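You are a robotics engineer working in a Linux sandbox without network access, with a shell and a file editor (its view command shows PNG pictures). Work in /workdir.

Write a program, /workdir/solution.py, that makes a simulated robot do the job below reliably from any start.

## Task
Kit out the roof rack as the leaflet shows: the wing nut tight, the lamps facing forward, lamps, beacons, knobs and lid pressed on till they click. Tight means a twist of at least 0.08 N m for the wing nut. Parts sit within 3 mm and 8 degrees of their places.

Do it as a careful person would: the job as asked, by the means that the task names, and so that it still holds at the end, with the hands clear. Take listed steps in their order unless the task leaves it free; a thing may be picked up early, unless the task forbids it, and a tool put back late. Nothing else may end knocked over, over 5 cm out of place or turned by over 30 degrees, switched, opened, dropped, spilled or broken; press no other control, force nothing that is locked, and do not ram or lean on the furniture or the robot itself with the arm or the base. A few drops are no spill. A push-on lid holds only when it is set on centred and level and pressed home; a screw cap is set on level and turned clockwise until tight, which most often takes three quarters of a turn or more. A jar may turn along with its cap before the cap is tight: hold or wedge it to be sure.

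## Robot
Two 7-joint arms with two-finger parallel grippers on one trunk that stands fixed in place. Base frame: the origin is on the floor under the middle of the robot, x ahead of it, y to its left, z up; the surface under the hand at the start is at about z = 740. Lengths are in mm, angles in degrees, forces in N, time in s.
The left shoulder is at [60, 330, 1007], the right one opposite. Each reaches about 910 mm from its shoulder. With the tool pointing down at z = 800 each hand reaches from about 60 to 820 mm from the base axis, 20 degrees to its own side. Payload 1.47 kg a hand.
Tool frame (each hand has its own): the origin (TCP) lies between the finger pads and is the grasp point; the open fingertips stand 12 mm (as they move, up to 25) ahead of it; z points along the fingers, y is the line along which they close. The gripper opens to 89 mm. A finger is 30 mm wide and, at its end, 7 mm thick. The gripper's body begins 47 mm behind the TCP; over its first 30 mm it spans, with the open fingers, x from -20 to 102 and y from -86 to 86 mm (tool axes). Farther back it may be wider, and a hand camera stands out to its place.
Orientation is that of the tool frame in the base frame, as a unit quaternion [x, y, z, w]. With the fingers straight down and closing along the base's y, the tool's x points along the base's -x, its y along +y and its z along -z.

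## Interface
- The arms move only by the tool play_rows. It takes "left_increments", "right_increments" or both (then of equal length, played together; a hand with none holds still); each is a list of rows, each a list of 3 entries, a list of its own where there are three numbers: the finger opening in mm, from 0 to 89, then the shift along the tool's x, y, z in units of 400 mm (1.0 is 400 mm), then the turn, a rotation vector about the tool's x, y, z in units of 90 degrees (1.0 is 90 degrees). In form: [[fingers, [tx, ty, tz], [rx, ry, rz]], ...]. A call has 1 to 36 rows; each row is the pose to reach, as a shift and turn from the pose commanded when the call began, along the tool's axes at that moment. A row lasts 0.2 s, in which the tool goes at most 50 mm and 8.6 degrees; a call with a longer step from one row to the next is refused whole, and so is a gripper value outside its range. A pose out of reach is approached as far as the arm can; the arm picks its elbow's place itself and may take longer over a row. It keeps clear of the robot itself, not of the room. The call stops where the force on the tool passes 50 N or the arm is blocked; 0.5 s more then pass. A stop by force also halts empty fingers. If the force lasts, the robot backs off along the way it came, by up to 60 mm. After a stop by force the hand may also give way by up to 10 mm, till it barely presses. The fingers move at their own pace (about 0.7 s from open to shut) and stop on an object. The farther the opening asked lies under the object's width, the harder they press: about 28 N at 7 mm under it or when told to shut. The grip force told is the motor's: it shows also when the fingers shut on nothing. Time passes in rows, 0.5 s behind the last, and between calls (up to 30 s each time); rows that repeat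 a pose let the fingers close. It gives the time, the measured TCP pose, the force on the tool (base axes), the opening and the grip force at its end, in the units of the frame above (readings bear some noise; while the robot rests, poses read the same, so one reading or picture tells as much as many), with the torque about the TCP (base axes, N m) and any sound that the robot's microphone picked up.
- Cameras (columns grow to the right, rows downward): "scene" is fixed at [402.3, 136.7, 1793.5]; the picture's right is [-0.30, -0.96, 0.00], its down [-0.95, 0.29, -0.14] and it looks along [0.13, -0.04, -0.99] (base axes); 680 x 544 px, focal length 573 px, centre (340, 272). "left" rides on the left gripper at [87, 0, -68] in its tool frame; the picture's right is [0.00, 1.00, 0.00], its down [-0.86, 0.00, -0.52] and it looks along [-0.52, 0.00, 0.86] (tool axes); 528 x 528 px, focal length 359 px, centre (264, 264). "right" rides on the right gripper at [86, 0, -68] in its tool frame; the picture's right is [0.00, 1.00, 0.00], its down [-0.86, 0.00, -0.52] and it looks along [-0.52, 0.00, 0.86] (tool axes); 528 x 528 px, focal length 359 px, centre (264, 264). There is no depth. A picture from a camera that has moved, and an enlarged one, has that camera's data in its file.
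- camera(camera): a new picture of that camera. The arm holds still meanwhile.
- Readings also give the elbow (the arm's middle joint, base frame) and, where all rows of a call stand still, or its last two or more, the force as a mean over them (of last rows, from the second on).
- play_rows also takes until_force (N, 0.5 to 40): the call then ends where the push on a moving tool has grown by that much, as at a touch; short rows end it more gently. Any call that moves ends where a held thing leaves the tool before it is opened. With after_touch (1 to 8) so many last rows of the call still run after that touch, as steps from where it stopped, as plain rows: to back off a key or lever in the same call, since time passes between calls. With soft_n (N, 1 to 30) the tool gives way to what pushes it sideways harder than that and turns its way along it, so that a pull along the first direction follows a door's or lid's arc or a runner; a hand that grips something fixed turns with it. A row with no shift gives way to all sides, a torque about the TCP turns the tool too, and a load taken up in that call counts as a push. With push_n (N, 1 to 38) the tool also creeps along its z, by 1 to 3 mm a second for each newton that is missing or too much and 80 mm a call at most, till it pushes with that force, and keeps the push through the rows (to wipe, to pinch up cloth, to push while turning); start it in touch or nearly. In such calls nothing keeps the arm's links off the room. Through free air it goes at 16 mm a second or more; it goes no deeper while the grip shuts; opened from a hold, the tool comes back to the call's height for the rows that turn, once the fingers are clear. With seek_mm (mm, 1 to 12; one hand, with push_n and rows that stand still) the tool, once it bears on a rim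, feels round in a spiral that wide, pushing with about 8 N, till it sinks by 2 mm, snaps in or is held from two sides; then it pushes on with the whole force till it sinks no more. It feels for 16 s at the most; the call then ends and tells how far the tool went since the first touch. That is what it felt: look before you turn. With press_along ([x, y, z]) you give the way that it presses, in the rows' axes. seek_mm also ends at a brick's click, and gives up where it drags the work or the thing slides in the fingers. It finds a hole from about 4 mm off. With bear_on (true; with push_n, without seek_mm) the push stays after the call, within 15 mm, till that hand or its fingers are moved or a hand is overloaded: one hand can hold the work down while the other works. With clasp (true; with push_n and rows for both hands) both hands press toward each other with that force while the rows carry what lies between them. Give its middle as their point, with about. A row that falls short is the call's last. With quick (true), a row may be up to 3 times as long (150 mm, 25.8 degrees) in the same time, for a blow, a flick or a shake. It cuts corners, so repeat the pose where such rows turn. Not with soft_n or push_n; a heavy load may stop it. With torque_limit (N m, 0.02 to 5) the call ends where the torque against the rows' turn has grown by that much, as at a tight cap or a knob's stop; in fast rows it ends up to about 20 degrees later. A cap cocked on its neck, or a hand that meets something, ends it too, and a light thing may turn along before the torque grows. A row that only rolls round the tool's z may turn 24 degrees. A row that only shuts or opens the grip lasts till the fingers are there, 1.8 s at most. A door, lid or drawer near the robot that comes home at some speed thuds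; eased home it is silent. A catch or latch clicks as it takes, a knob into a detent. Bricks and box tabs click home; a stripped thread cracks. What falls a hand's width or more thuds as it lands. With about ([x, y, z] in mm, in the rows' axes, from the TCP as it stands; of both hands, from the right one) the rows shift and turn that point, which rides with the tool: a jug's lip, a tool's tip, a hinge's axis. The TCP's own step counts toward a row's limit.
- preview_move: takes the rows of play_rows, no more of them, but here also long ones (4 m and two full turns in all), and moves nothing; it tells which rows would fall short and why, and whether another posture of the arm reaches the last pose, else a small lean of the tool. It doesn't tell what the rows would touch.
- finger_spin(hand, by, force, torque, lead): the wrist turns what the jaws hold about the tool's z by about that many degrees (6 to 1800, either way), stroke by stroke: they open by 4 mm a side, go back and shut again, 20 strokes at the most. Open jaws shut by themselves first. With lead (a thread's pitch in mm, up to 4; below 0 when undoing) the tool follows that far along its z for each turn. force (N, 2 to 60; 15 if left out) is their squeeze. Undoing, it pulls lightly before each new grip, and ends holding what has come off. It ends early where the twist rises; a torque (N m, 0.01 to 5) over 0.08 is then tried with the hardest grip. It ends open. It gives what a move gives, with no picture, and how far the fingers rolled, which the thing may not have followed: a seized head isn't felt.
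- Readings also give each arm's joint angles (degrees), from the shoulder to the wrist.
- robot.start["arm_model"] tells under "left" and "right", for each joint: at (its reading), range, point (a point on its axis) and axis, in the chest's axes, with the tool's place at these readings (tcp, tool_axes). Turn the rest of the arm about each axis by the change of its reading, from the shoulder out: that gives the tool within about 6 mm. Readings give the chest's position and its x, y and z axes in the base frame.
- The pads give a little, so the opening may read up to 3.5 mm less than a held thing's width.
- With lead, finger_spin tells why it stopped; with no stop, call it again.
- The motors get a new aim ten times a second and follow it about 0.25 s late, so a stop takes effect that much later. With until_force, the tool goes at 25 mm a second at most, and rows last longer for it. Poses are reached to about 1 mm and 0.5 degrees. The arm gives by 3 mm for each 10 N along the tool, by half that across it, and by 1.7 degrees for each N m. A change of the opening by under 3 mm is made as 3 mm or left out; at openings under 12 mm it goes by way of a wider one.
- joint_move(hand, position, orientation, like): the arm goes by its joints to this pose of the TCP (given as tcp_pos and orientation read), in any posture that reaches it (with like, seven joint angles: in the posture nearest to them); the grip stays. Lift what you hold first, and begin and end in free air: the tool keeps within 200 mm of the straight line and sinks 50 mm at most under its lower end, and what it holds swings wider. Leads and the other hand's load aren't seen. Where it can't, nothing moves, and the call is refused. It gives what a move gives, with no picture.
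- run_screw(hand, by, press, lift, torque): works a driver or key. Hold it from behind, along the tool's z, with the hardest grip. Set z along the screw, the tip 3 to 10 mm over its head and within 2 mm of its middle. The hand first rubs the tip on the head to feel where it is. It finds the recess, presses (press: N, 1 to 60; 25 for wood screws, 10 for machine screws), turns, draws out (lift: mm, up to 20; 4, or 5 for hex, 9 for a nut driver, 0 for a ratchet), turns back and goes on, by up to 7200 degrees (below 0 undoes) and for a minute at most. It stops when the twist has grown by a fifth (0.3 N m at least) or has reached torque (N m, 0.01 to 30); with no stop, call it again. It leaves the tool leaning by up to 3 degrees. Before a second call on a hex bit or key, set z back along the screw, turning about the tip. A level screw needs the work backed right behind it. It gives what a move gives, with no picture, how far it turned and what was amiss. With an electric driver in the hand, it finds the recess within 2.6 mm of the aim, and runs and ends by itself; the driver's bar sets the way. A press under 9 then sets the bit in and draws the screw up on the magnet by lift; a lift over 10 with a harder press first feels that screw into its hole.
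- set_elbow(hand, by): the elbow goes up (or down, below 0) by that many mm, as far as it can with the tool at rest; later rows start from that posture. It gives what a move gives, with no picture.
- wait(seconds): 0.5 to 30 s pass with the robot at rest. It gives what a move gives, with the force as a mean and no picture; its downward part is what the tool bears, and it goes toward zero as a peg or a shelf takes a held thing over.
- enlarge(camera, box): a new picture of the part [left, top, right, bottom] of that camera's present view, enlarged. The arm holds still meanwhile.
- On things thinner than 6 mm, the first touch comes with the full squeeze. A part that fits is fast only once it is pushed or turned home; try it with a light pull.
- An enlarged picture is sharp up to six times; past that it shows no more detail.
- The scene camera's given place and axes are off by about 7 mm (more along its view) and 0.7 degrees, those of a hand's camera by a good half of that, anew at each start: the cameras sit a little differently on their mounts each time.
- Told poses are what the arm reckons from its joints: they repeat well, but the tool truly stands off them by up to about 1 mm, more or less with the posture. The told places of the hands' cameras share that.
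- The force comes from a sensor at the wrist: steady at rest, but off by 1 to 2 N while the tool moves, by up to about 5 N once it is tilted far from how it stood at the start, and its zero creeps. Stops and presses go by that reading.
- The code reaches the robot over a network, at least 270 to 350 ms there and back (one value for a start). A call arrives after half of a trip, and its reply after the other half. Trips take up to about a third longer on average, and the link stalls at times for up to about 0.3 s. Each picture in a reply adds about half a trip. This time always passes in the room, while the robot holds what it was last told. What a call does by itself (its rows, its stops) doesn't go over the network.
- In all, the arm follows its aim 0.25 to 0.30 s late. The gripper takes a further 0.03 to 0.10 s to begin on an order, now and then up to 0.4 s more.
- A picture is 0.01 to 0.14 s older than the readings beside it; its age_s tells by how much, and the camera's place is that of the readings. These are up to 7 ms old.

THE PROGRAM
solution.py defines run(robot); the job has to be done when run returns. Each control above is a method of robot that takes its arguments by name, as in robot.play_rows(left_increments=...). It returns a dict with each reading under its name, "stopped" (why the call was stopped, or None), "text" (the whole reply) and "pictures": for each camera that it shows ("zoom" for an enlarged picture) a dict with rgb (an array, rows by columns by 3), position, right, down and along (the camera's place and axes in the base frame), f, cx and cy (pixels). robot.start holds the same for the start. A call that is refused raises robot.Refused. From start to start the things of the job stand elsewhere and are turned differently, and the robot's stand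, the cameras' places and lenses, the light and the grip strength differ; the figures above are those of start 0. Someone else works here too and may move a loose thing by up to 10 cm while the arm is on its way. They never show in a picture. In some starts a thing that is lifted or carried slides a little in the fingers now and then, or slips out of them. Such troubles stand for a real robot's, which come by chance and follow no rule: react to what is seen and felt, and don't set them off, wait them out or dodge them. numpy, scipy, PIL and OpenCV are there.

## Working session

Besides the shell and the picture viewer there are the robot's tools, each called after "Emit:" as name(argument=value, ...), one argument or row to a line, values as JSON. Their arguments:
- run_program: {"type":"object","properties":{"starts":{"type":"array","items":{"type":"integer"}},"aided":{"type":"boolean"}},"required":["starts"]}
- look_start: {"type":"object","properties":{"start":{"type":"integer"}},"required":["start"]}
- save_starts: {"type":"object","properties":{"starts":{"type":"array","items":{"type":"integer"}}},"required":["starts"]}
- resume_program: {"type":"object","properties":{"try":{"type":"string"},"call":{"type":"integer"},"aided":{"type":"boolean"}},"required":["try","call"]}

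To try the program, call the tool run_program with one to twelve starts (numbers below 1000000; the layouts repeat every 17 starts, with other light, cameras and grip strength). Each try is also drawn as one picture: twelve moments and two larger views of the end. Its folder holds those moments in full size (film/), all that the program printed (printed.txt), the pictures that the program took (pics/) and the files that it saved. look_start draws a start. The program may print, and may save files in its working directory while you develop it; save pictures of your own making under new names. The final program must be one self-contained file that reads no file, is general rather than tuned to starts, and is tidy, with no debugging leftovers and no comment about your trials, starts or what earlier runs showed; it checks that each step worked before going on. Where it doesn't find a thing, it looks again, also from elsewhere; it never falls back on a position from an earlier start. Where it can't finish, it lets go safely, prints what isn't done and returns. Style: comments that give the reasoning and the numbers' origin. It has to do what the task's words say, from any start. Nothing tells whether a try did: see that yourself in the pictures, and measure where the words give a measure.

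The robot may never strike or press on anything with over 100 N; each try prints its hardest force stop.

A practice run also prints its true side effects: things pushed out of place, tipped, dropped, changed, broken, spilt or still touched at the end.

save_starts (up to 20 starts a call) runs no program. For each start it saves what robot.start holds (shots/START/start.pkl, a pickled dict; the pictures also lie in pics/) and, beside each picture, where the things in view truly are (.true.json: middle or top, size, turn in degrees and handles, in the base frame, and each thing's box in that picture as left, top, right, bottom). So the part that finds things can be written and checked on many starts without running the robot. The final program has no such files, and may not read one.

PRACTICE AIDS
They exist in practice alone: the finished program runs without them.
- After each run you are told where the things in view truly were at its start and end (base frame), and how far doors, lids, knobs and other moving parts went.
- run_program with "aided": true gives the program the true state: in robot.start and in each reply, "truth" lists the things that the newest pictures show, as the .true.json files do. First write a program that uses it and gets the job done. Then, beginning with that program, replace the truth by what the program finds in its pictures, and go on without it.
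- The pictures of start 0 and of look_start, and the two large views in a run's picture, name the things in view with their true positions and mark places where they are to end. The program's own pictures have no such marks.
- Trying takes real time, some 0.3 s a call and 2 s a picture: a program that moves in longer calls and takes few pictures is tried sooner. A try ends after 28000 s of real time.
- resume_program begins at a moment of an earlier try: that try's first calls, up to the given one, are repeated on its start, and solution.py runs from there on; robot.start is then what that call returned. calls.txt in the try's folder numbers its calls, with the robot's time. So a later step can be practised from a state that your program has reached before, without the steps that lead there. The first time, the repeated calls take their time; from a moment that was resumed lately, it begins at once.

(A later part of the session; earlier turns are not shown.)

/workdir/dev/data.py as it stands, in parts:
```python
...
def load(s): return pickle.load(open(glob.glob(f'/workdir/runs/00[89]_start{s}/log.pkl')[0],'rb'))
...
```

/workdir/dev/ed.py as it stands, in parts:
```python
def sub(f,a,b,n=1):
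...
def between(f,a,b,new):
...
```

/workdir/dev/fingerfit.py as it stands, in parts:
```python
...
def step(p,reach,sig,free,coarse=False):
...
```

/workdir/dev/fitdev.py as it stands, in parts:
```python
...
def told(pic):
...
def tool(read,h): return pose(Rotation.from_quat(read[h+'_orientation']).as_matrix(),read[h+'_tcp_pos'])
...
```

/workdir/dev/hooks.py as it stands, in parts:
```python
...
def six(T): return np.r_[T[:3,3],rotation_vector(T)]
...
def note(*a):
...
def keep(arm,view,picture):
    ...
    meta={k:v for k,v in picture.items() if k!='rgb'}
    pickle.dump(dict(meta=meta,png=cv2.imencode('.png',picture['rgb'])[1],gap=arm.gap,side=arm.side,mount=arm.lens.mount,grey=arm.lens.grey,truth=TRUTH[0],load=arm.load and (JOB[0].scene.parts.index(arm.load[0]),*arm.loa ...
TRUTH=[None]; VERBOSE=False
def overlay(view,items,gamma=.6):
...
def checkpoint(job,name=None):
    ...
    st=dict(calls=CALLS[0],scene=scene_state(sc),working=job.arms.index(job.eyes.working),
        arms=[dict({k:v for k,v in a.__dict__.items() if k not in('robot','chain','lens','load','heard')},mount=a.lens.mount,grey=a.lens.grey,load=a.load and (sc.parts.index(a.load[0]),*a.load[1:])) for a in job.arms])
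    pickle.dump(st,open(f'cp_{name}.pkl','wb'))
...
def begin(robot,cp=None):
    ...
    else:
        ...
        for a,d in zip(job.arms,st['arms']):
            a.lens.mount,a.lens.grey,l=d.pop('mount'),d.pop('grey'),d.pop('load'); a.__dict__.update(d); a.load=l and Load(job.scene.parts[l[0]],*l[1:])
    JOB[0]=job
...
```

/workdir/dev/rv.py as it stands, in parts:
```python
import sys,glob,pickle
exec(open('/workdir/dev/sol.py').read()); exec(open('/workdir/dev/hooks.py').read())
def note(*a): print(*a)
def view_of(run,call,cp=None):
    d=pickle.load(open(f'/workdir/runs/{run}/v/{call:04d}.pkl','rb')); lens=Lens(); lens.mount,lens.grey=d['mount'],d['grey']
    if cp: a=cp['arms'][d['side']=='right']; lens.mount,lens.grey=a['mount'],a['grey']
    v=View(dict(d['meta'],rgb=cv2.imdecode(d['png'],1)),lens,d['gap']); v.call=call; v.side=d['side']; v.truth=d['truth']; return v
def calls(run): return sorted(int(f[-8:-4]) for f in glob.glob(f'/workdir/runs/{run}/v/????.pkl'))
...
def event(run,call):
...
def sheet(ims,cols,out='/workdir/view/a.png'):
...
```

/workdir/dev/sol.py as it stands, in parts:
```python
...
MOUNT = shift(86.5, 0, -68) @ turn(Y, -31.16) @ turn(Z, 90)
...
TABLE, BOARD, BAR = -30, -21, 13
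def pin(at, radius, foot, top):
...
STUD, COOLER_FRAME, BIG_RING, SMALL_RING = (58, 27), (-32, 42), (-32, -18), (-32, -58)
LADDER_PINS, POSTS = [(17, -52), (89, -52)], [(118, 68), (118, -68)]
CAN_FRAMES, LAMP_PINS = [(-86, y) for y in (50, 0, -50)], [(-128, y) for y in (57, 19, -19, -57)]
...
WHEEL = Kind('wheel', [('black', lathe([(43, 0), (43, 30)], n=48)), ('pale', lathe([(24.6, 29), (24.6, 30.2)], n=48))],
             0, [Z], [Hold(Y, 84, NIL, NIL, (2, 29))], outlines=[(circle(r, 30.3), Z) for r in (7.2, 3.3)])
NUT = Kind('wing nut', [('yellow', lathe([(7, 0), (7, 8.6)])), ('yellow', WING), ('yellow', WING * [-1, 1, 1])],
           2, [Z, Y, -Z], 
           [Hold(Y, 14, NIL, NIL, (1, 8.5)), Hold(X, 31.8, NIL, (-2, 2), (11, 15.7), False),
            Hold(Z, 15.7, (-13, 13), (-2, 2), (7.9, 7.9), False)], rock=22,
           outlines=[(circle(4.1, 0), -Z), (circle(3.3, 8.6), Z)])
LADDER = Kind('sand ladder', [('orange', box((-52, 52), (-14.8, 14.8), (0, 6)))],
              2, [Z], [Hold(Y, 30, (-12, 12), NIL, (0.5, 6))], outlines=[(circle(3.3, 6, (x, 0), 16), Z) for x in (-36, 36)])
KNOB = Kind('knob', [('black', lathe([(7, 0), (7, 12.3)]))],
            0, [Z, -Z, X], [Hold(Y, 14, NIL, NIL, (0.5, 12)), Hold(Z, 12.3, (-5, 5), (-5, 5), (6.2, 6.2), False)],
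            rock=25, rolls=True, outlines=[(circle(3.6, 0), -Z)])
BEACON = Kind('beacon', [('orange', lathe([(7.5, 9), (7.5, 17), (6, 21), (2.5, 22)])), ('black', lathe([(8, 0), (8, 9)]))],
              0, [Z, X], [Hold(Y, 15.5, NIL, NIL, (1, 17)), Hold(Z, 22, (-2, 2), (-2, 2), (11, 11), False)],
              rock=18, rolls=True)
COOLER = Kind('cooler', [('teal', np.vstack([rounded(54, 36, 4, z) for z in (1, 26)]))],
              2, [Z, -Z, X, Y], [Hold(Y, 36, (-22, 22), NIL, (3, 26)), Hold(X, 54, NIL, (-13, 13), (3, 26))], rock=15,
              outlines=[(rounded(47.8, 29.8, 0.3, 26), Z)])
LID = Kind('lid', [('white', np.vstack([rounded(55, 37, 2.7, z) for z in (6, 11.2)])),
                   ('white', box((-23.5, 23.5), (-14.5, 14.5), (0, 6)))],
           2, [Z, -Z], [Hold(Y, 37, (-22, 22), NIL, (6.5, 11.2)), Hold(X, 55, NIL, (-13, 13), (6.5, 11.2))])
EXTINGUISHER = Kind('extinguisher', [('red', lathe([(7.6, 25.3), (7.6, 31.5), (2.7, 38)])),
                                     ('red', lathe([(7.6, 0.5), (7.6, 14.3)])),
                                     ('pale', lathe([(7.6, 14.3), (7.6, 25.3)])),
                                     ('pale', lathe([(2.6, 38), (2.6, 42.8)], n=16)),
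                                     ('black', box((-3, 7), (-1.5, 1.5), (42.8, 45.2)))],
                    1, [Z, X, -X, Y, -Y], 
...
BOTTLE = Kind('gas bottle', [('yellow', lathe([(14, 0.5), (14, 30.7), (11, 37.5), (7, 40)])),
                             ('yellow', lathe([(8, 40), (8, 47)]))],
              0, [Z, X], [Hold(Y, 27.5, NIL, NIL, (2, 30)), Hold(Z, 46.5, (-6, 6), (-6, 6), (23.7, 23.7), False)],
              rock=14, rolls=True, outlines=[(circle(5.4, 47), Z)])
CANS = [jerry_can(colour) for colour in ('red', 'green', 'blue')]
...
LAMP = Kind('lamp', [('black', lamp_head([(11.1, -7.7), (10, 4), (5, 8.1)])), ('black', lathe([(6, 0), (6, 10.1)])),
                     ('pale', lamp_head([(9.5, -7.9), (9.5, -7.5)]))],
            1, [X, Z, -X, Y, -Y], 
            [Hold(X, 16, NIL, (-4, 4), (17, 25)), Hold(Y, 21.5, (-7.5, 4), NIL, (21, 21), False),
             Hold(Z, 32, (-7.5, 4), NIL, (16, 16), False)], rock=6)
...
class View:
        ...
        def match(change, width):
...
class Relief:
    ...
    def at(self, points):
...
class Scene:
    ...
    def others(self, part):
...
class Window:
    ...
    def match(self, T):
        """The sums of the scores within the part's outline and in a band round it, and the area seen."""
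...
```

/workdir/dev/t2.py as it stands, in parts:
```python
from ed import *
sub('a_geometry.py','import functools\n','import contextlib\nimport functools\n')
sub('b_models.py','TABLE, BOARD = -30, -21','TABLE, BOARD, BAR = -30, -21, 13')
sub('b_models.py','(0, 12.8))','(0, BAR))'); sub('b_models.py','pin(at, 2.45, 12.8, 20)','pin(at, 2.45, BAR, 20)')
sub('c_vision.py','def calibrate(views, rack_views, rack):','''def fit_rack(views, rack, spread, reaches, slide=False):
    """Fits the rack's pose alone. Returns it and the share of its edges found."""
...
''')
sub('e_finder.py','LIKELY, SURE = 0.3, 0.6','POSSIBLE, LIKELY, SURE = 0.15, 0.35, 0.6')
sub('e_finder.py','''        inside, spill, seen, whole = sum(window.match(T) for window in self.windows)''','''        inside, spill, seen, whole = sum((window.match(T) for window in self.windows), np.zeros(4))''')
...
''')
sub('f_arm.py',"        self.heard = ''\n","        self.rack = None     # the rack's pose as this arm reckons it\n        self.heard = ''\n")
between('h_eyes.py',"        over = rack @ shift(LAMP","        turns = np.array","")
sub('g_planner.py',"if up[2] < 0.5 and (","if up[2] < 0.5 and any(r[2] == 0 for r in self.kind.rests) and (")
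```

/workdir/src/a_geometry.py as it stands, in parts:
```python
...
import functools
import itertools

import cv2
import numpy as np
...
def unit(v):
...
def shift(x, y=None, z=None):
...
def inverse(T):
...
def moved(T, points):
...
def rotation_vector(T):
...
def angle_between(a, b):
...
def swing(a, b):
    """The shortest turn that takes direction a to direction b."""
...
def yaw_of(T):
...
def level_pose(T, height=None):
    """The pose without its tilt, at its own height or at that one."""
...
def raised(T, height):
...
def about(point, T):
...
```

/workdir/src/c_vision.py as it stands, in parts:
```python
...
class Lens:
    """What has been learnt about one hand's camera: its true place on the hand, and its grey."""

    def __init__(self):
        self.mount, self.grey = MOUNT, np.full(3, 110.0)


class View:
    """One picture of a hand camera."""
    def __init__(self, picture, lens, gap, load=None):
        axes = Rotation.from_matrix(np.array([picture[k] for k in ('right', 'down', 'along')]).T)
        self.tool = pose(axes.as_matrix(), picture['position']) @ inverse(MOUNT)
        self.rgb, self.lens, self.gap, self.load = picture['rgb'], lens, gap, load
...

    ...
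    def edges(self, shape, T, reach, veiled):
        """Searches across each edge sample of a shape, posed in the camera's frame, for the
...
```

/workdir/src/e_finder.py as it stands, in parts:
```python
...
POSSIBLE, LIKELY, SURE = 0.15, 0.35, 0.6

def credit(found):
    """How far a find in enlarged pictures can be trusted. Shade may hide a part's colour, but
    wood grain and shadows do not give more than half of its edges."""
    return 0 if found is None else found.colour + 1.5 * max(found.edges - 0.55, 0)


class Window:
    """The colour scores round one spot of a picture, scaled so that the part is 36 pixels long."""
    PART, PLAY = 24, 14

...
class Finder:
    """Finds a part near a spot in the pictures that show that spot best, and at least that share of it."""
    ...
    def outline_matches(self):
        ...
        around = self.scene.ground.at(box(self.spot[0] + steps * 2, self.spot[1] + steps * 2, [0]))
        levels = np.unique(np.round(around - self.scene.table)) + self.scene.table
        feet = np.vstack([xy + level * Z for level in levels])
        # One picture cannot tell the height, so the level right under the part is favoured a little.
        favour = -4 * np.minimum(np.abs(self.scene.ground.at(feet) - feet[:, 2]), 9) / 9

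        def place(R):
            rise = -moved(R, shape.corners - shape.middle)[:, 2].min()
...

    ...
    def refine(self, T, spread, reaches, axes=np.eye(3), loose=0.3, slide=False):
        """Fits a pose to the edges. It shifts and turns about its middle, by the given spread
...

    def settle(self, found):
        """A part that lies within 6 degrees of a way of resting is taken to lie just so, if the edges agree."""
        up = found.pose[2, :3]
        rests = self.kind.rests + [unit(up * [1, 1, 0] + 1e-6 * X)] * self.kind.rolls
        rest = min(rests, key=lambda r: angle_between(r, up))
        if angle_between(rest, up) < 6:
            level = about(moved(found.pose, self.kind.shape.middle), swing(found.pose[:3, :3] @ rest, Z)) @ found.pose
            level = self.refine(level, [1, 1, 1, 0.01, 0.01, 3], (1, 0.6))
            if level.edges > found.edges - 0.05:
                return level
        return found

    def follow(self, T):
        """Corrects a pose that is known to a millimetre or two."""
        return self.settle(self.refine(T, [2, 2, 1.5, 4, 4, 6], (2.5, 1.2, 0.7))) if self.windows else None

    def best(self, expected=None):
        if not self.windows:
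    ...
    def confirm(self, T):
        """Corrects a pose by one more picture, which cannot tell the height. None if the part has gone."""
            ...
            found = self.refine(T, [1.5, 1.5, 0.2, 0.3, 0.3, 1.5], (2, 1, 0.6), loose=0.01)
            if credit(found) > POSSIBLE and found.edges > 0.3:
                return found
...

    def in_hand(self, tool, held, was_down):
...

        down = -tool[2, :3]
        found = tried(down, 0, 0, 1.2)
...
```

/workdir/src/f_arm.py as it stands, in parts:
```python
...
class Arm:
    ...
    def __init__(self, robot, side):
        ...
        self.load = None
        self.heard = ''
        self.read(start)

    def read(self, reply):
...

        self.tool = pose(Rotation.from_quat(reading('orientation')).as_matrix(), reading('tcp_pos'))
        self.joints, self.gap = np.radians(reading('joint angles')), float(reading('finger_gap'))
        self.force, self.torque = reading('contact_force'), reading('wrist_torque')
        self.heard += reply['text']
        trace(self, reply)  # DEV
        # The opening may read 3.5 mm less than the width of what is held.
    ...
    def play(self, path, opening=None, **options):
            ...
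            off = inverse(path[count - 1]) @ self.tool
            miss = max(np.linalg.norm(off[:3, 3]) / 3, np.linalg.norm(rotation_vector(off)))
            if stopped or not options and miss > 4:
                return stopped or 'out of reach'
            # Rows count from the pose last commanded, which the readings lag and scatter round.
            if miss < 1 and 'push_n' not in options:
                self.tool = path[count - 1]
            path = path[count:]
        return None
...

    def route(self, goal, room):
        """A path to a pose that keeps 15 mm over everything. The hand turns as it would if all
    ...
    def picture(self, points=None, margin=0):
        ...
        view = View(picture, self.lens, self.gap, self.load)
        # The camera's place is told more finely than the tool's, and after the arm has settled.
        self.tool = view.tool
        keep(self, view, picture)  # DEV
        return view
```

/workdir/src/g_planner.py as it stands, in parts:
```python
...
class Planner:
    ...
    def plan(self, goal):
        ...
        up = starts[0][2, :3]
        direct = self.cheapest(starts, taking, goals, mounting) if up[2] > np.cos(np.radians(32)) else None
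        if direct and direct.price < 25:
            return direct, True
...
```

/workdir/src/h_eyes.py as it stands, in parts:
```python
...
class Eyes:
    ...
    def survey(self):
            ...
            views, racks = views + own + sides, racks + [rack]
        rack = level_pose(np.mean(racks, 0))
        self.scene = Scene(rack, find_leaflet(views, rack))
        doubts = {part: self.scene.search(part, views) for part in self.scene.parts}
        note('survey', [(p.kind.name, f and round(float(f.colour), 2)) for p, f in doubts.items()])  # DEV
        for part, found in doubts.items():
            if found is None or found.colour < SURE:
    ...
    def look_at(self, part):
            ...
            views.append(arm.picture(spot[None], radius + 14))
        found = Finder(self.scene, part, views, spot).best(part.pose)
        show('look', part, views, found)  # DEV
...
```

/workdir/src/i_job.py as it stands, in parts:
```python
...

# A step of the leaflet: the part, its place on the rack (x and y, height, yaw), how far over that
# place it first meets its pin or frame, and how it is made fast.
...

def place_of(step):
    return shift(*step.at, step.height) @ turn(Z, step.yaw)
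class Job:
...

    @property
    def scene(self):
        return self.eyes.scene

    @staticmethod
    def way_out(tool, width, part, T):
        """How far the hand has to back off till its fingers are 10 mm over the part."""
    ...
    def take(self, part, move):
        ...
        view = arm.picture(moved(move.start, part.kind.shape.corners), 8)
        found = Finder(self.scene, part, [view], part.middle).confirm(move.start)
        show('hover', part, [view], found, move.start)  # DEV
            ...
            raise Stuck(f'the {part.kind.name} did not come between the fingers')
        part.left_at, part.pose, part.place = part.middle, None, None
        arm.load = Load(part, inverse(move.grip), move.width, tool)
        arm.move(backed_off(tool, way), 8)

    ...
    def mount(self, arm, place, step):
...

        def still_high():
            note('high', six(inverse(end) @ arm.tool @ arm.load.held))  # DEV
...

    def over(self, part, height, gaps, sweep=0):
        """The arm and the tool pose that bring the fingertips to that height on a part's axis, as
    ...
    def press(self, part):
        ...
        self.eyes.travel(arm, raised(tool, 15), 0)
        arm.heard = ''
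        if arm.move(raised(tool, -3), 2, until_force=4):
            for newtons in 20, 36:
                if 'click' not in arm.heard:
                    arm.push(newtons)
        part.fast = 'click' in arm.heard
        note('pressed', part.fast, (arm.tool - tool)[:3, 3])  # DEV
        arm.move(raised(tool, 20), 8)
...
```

```bash
cd /workdir; cat > /tmp/t4.py <<'EOF'
import sys; sys.path.insert(0,'/workdir/dev')
from rv import *
for run in '017_start0','017_start2','017_start4':
    rd={}
    for l in open(f'/workdir/runs/{run}/log.txt'):
        m=re.match(r'#(\d+) .*    \. ([lr]) \[([^\]]*)\]',l)
        if m: rd[int(m[1])]=(m[2],np.array(m[3].split(),float))
    D={'l':[],'r':[]}
    for c in calls(run):
        if c-1 in rd:
            v=view_of(run,c)
            if v.side[0]==rd[c-1][0]:
                d=v.tool[:3,3]-rd[c-1][1]; D[v.side[0]].append(np.r_[d,v.tool[:3,:3].T@d,v.tool[:3,:3].ravel()])
    for s,d in D.items():
        d=np.array(d); A=np.concatenate([np.tile(np.eye(3),(len(d),1,1)),d[:,6:].reshape(-1,3,3)],2).reshape(-1,6); x=np.linalg.lstsq(A,d[:,:3].ravel(),rcond=None)[0]
        print(run,s,len(d),'base',d[:,:3].mean(0),d[:,:3].std(0),'tool',d[:,3:6].mean(0),d[:,3:6].std(0),'both',x,(A@x-d[:,:3].ravel()).std().round(2))
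EOF
python3 /tmp/t4.py
```

```text
017_start0 l 36 base [ 0.81 -0.04  0.46] [0.32 0.38 0.36] tool [ 0.42 -0.02 -0.28] [0.68 0.63 0.37] both [ 0.74 -0.01  0.6   0.18  0.04  0.17] 0.34
017_start0 r 16 base [ 0.19  0.47 -0.54] [0.21 0.24 0.24] tool [ 0.04 -0.21  0.59] [0.26 0.44 0.22] both [ 0.14  0.46 -0.55  0.09 -0.    0.02] 0.23
017_start2 l 29 base [ 0.12 -0.78  0.56] [0.35 0.24 0.34] tool [ 0.16  0.15 -0.45] [0.6  0.74 0.29] both [ 0.11 -0.8   0.54  0.05 -0.07 -0.01] 0.31
017_start2 r 28 base [ 0.56  0.01 -0.54] [0.24 0.23 0.28] tool [ 0.14 -0.11  0.61] [0.42 0.37 0.28] both [ 0.56 -0.01 -0.56 -0.   -0.06 -0.03] 0.25
017_start4 l 44 base [ 0.23 -0.65  0.31] [0.39 0.3  0.46] tool [ 0.19  0.17 -0.17] [0.61 0.6  0.44] both [ 0.19 -0.65  0.37  0.08  0.    0.08] 0.38
017_start4 r 15 base [ 0.5  -0.02 -0.42] [0.43 0.26 0.39] tool [ 0.29 -0.09  0.61] [0.31 0.4  0.32] both [ 0.28 -0.18  0.08  0.18 -0.24  0.6 ] 0.3
```

```bash
cd /workdir
cat > /tmp/e6.py <<'EOF'
import sys; sys.path.insert(0,'/workdir/dev')
from ed import *
f='c_vision.py'
sub(f,'''    """What has been learnt about one hand's camera: its true place on the hand, and its grey."""

    def __init__(self):
        self.mount, self.grey = MOUNT, np.full(3, 110.0)''','''    """What has been learnt about one hand's camera: its true place on the hand, its grey, and
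    the shift that makes this arm's reckoning agree with the other's."""

    def __init__(self):
        self.mount, self.grey, self.offset = MOUNT, np.full(3, 110.0), np.zeros(3)''')
sub(f,"self.tool = pose(axes.as_matrix(), picture['position']) @ inverse(MOUNT)","self.told = pose(axes.as_matrix(), picture['position']) @ inverse(MOUNT)")
sub(f,'''    @property
    def pose(self):''','''    @property
    def tool(self):
        return shift(self.lens.offset) @ self.told

    @property
    def pose(self):''')
f='f_arm.py'
sub(f,"""        self.heard = ''
        self.read(start)
""","""        self.sounds = []
        # The pictures tell a place of the tool that lies up to 1 mm from that of the readings.
        self.bias = View(self.whole, self.lens, 89).told[:3, 3] - start[f'{side}_tcp_pos']
        self.read(start)
""")
sub(f,"""        self.tool = pose(Rotation.from_quat(reading('orientation')).as_matrix(), reading('tcp_pos'))
""","""        self.tool = pose(Rotation.from_quat(reading('orientation')).as_matrix(),
                         reading('tcp_pos') + self.bias + self.lens.offset)
""")
sub(f,"        self.heard += reply['text']\n","        self.sounds += re.findall('heard: (.*)', reply['text'])\n")
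sub('a_geometry.py',"import itertools\n","import itertools\nimport re\n")
sub(f,"""            miss = max(np.linalg.norm(off[:3, 3]) / 3, np.linalg.norm(rotation_vector(off)))
            if stopped or not options and miss > 4:
                return stopped or 'out of reach'
            # Rows count from the pose last commanded, which the readings lag and scatter round.
            if miss < 1 and 'push_n' not in options:
                self.tool = path[count - 1]
""","""            if stopped or not options and (np.linalg.norm(off[:3, 3]) > 12 or np.linalg.norm(rotation_vector(off)) > 4):
                return stopped or 'out of reach'
""")
sub(f,"""        # The camera's place is told more finely than the tool's, and after the arm has settled.
        self.tool = view.tool
""","""        # The camera's place is told more finely than the tool's, and after the arm has settled.
        self.bias += 0.15 * np.clip((view.tool - self.tool)[:3, 3], -1, 1)
        self.tool = view.tool
""")
f='h_eyes.py'
sub(f,"""        rack = level_pose(np.mean(racks, 0))
""","""        rack = level_pose(np.mean(racks, 0))
        for arm, own in zip(self.arms, racks):
            arm.lens.offset = (rack - own)[:3, 3]
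            arm.tool = shift(arm.lens.offset) @ arm.tool
""")
sub(f,"found = Finder(self.scene, part, views, spot).best(part.pose)","found = Finder(self.scene, part, views, spot, least=0).best(part.pose)")
f='e_finder.py'
between(f,'def credit(','class Window','''def credit(found):
    """How far a find in enlarged pictures can be trusted. Shade may hide a part's colour, but
    wood grain and shadows do not give more than half of its edges."""
    if found is None or found.edges < 0.38:
        return 0
    return max(found.colour, 0) + 1.8 * max(found.edges - 0.55, 0)


''')
sub(f,"""        levels = np.unique(np.round(around - self.scene.table)) + self.scene.table
        feet""","""        levels = np.unique(np.round(around - self.scene.table)) + self.scene.table
        # On the rack it may lie on a fitting or on another part.
        if levels[-1] > self.scene.rack[2, 3] - 1:
            top = max([levels[-1] + 25] + [other.top for other in self.scene.others(self.part) if other.place is not None])
            levels = np.concatenate([levels, np.arange(levels[-1] + 3, min(top + 12, self.spot[2] + 15), 3)])
        feet""")
between(f,'    def settle(','    def follow(','''    def settle(self, found):
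        """A part that lies within 6 degrees of a way of resting is taken to lie just so, and on the
        ground if that is within 2.5 mm, as long as the edges agree."""
        up, shape = found.pose[2, :3], self.kind.shape
        rests = self.kind.rests + [unit(up * [1, 1, 0] + 1e-6 * X)] * self.kind.rolls
        rest = min(rests, key=lambda r: angle_between(r, up))
        if angle_between(rest, up) < 6:
            level = about(moved(found.pose, shape.middle), swing(found.pose[:3, :3] @ rest, Z)) @ found.pose
            corners = moved(level, shape.corners)
            sunk = np.max(self.scene.ground.at(corners) - corners[:, 2])
            grounded = abs(sunk) < 2.5
            level = self.refine(raised(level, sunk * grounded), [1, 1, 0.3 if grounded else 1, 0.01, 0.01, 3], (1.5, 0.6))
            if level.edges > found.edges - 0.05:
                return level
        return found

''')
sub(f,"if credit(found) > POSSIBLE and found.edges > 0.3:","if credit(found) > POSSIBLE:")
between(f,"        down = -tool[2, :3]",None,'''        def merit(find):
            # The hand's own shade hides colours, so a poor colour does not count against a pose.
            return find.edges + 0.25 * max(find.colour, 0)

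        down = -tool[2, :3]
        found = tried(down, 0, 0, 1)
        if found.edges < 0.8:
            ways = [down] + [was_down] * int(angle_between(down, was_down) > 20)
            slid = max((tried(way, slide, 0, 2.5) for way in ways for slide in (-6, -3, 3, 6, 9, 12, 15, 19)), key=merit)
            note('  slid?', found[1:3], slid[1:3])  # DEV
            if merit(slid) > merit(found) + 0.1:
                found = slid
        return found
''')
f='i_job.py'
sub(f,"found = Finder(self.scene, part, [view], part.middle).confirm(move.start)","found = Finder(self.scene, part, [view], part.middle, least=0).confirm(move.start)")
sub(f,"""        arm.load = Load(part, inverse(move.grip), move.width, tool)
""","""        # The pads centre and square the part, but leave it where it is along them.
        held = inverse(move.grip)
        held[[0, 2], 3] += moved(inverse(arm.tool), tool[:3, 3])[[0, 2]]
        arm.load = Load(part, held, move.width, tool)
""")
sub(f,"part.left_at, part.pose, part.place = part.middle, None, None","part.left_at, part.pose, part.place, part.fast = part.middle, None, None, False")
between(f,'# A step of the leaflet','def place_of','''# A step of the leaflet: the part, its place on the rack (x and y, height, yaw), how it is made
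# fast, and at what heights over that place it meets its pin or frame and comes to rest by itself.
Step = collections.namedtuple('Step', 'kind at height yaw fixing lead rest')
LADDER_PLACE = tuple(np.mean(LADDER_PINS, 0))
STEPS = ([Step(WHEEL, STUD, 0, 0, None, 41, 0), Step(NUT, STUD, 30, 0, 'screw', 11, 5.6),
          Step(LADDER, LADDER_PLACE, 7, 0, None, 20, 0), Step(LADDER, LADDER_PLACE, 13, 0, None, 14, 0)]
         + [Step(KNOB, at, 19, 0, 'press', 8, 2) for at in LADDER_PINS]
         + [Step(BEACON, at, 13, 0, 'press', 6.3, 2) for at in POSTS]
         + [Step(COOLER, COOLER_FRAME, 0, 90, None, 6.2, 0), Step(LID, COOLER_FRAME, 20, 90, 'press', 6, 2),
            Step(EXTINGUISHER, SMALL_RING, 0, -90, None, 9, 0), Step(BOTTLE, BIG_RING, 0, 0, None, 9, 0)]
         + [Step(can, at, 0, -90, None, 7, 0) for can, at in zip(CANS, CAN_FRAMES)]
         + [Step(LAMP, at, BAR, 0, 'press', 7.2, 2) for at in LAMP_PINS])


''')
between(f,'        def still_high():','    def over(','''        def caught():
            """Whether the part still stands on the pin or rim; its chamfer takes up 1 mm."""
            note('high', six(inverse(end) @ arm.tool @ arm.load.held))  # DEV
            return (arm.tool @ arm.load.held - end)[2, 3] > (step.lead - 1 + step.rest) / 2

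        tool, arm.sounds = end @ inverse(arm.load.held), []
        # The joints have some play, so the aim is corrected once more just over the pin.
        if not arm.move(raised(tool, step.lead + 3), 3, until_force=4):
            arm.move(raised(tool, -6), 2, until_force=4)
        if caught():
            arm.push(10)
        if caught():
            self.look_in_hand(arm)
        if caught():
            arm.push(9, 2, seek_mm=3)
        if caught():
            raise Stuck(f'the {part.kind.name} did not find its place')
        # Past about 14 N, a part slides in the fingers.
        if step.fixing == 'press' and not arm.clicked():
            arm.push(12)
            caught()  # DEV
        part.fast = arm.clicked()
        note('mounted', part.kind.name, part.fast)  # DEV
        self.let_go(arm, RELEASE_PLAY)

''')
sub(f,"""        arm.heard = ''
        if arm.move(raised(tool, -3), 2, until_force=4):
            for newtons in 20, 36:
                if 'click' not in arm.heard:
                    arm.push(newtons)
        part.fast = 'click' in arm.heard
""","""        arm.sounds = []
        if arm.move(raised(tool, -3), 2, until_force=4):
            for newtons in 15, 22, 29, 36:
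                if not arm.clicked():
                    arm.push(newtons)
        part.fast = arm.clicked()
""")
sub('f_arm.py','''    def route(''','''    def clicked(self):
        return any('snap' in sound or 'click' in sound for sound in self.sounds)

    def route(''')
sub('g_planner.py',"""        direct = self.cheapest(starts, taking, goals, mounting) if up[2] > np.cos(np.radians(32)) else None
""","""        # The tilt of a small part is not seen well enough to make up for it, so it is stood flat first.
        upright = angle_between(up, Z) < (32 if self.kind.shape.radius > 40 else 4)
        direct = self.cheapest(starts, taking, goals, mounting) if upright else None
""")
EOF
python3 /tmp/e6.py; ./build.sh
python3 - <<'EOF'
s=open('/workdir/dev/hooks.py').read()
s=s.replace("grey=arm.lens.grey,truth","grey=arm.lens.grey,offset=arm.lens.offset,truth").replace("mount=a.lens.mount,grey=a.lens.grey,","mount=a.lens.mount,grey=a.lens.grey,offset=a.lens.offset,")
s=s.replace("a.lens.mount,a.lens.grey,l=d.pop('mount'),d.pop('grey'),d.pop('load')","a.lens.mount,a.lens.grey,a.lens.offset,l=d.pop('mount'),d.pop('grey'),d.pop('offset',np.zeros(3)),d.pop('load')")
open('/workdir/dev/hooks.py','w').write(s)
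s=open('/workdir/dev/rv.py').read()
s=s.replace("lens.mount,lens.grey=d['mount'],d['grey']","lens.mount,lens.grey,lens.offset=d['mount'],d['grey'],d.get('offset',np.zeros(3))")
s=s.replace("a['mount'],a['grey']","a['mount'],a['grey']; lens.offset=a.get('offset',np.zeros(3))")
s=s.replace("v.truth=d['truth']; return v","v.truth=d['truth']; v.d=d; return v")
s+='''
def refit(run,call):
    """repeats a logged fit with the present code; returns tag, found, overlay pictures"""
    e,sc,part,V=event(run,call); tag=e['tag']
    if tag=='look':
        spot=part.middle; f=Finder(sc,part,V,spot,least=0).best(part.pose); before=part.pose
    elif tag=='hover':
        before=e['before']; f=Finder(sc,part,V,moved(before,part.kind.shape.middle),least=0).confirm(before)
    else:
        before=e['before']; v=V[0]; l=v.d['load']; v.load=Load(part,*l[1:])
        f=Finder(sc,part,V,moved(before,part.kind.shape.middle),least=0).in_hand(v.tool,inverse(v.tool)@before,-v.load.taken[2,:3])
    sh=part.kind.shape; tr=''
    if f is not None and V[-1].truth:
        t=min(V[-1].truth,key=lambda t:np.linalg.norm(moved(f.pose,sh.middle)-t.get('centre',[0,0,0]))); tr=(t['name'][-8:],(moved(f.pose,sh.middle)-t['centre']).round(1).tolist(),t.get('tilt'),t.get('yaw'))
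    old=e['found']
    txt=f'{run} {call} {tag} {part.kind.name} '+('none' if f is None else f'tilt {angle_between(f.pose[:3,2],Z):.1f} yaw {yaw_of(f.pose):.0f} c{f.colour:.2f} e{f.edges:.2f} cr{credit(f):.2f} {tr} '+('was none' if old is None else f'moved {moved(f.pose,sh.middle)-moved(old[0],sh.middle)}'))
    ims=[cv2.resize(overlay(v,[(sh,before,(0,0,255))]+([(sh,f.pose,(0,255,0))] if f is not None else [])),(352,352),interpolation=cv2.INTER_AREA) for v in V]
    for im,v in zip(ims,V): cv2.putText(im,f'{v.call} {tag}',(4,16),0,.55,(255,255,0),2)
    return txt,f,ims
def events(run): return sorted(int(f.split('/')[-1][:4]) for f in glob.glob(f'/workdir/runs/{run}/v/????_*.pkl'))
'''
open('/workdir/dev/rv.py','w').write(s)
open('/workdir/dev/rf.py','w').write('''# rf.py RUN:c1,c2,lo-hi ... : refit logged events offline
import sys; sys.path.insert(0,'/workdir/dev')
from rv import *
ims=[]
for a in sys.argv[1:]:
    run,r=a.split(':')
    for part in r.split(','):
        lo,hi=map(int,(part.split('-')*2)[:2])
        for c in events(run):
            if lo<=c<=hi:
                t=time.time(); txt,f,im=refit(run,c); print(txt,f'{time.time()-t:.1f}s'); ims+=im
if len(ims)>12: ims=[cv2.resize(i,(264,264),interpolation=cv2.INTER_AREA) for i in ims]
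sheet(ims,min(len(ims),4 if len(ims)<=12 else 6))
''')
EOF
export OMP_NUM_THREADS=1 OPENBLAS_NUM_THREADS=1; python3 dev/rf.py 017_start0:95,124,145 017_start1:87,92,98,109 017_start2:76,84,97 014_start0:102
```

```text
017_start0 95 look sand ladder tilt 11.1 yaw 4 c0.97 e0.59 cr1.04 ('d ladder', [1.9, -1.0, 0.2], 180, 94.0) moved [0. 0. 0.] 0.4s
017_start0 124 look knob tilt 0.0 yaw -0 c0.98 e0.75 cr1.33 ('der knob', [1.9, 0.1, -0.3], 0, -37.0) moved [-2.97 -1.15  4.66] 0.9s
017_start0 145 look knob tilt 0.0 yaw -0 c0.11 e0.18 cr0.00 ('der knob', [13.9, -13.4, -13.9], 90, -60.0) was none 0.7s
017_start1 87 look lamp tilt 90.0 yaw 143 c0.67 e0.71 cr0.95 ('s bottle', [-34.7, 95.6, -24.5], 0, 123.0) moved [-0.32 -0.11  0.83] 1.5s
017_start1 92 hover lamp none 0.2s
017_start1 98 look lamp tilt 90.0 yaw 143 c0.00 e0.69 cr0.26 ('s bottle', [-35.8, 95.3, -23.9], 0, 123.0) was none 0.6s
017_start1 109 hover lamp none 0.2s
017_start2 76 look lid tilt 22.3 yaw 77 c0.61 e0.62 cr0.74 ('oler lid', [-0.4, -0.2, -0.5], 18, 78.0) moved [0. 0. 0.] 0.5s
  slid? (np.float64(-0.7235811100577826), np.float64(0.6178985414061872)) (np.float64(-0.6876978501568372), np.float64(0.6550312669008571))
017_start2 84 held lid tilt 2.9 yaw 90 c-0.72 e0.62 cr0.12 ('oler lid', [-0.4, -0.6, -0.5], 4, 90.0) moved [ 4.63 -0.11  8.15] 0.4s
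017_start2 97 look lid tilt 0.0 yaw 91 c0.31 e0.56 cr0.32 ('oler lid', [0.7, -1.3, 0.6], 3, 91.0) was none 1.1s
014_start0 102 held wing nut tilt 0.3 yaw 180 c0.03 e0.86 cr0.59 ('wing nut', [1.5, 0.2, -0.0], 0, 0.0) moved [ 0.38  0.04 -0.1 ] 0.2s
```

View /workdir/view/a.png

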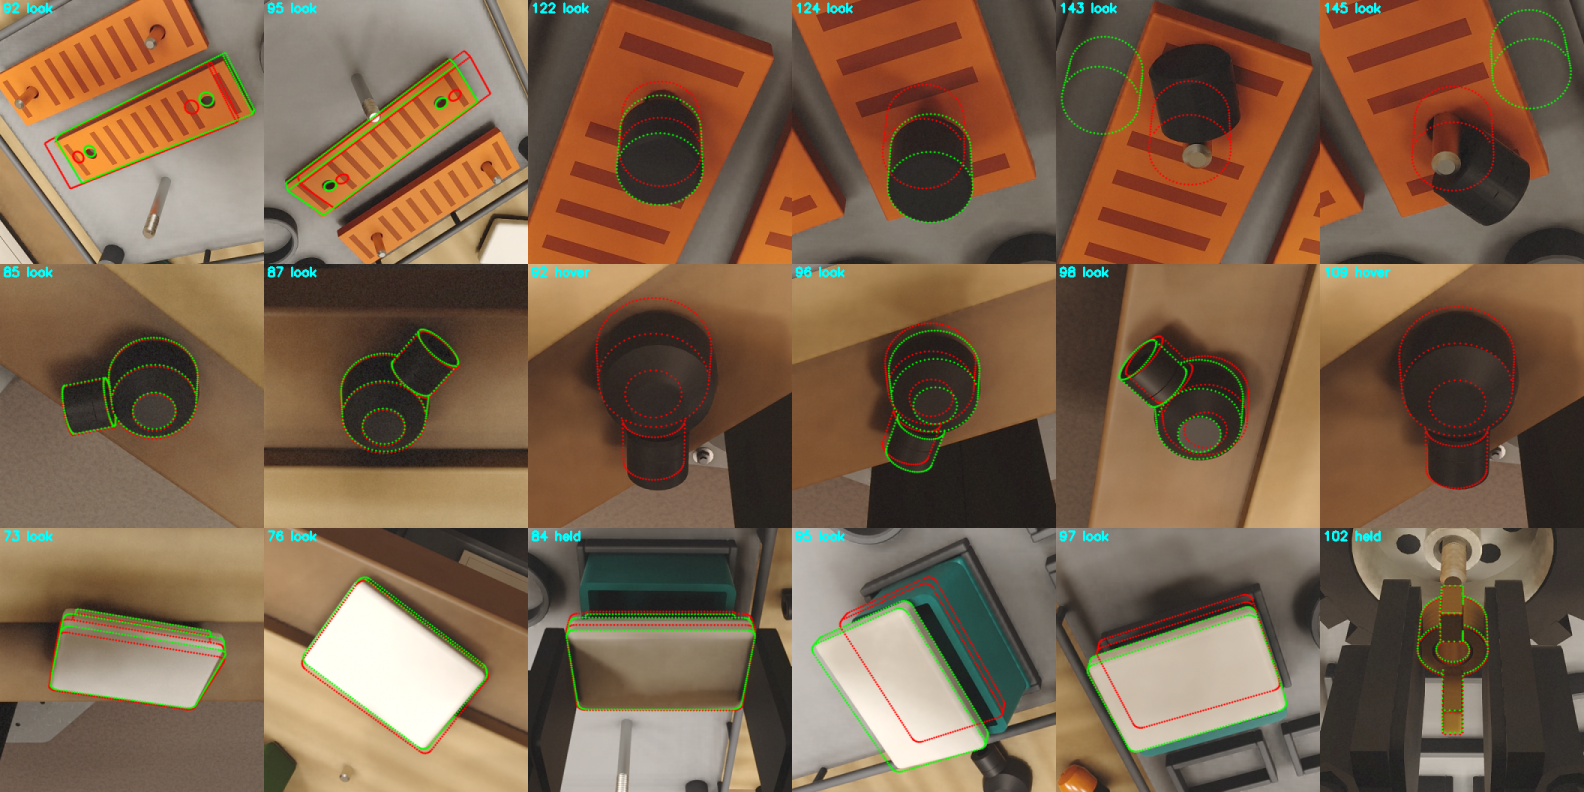

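```bash
cd /workdir; ls; wc -l src/*.py dev/*.py
```

```text
build.sh
dev
pics
runs
shots
solution.py
src
start0
view
   195 src/a_geometry.py
   198 src/b_models.py
   175 src/c_vision.py
   279 src/d_scene.py
   203 src/e_finder.py
   270 src/f_arm.py
   143 src/g_planner.py
   220 src/h_eyes.py
   243 src/i_job.py
    16 dev/cal.py
    34 dev/col.py
    41 dev/data.py
    30 dev/det.py
     4 dev/ed.py
  1898 dev/final.py
    60 dev/fingerfit.py
    57 dev/fitdev.py
    20 dev/he.py
    91 dev/hooks.py
    53 dev/kin.py
    62 dev/lib0.py
     9 dev/m.py
    12 dev/mont.py
    31 dev/mosaic.py
    12 dev/om.py
    20 dev/ortho.py
    76 dev/partfit.py
    22 dev/pf2.py
    28 dev/plan.py
    72 dev/rackfit.py
    13 dev/rf.py
    45 dev/rv.py
  1926 dev/sol.py
    15 dev/st.py
    26 dev/st2.py
    18 dev/steps.py
     7 dev/t.py
    73 dev/t2.py
    27 dev/win.py
  6724 total
```

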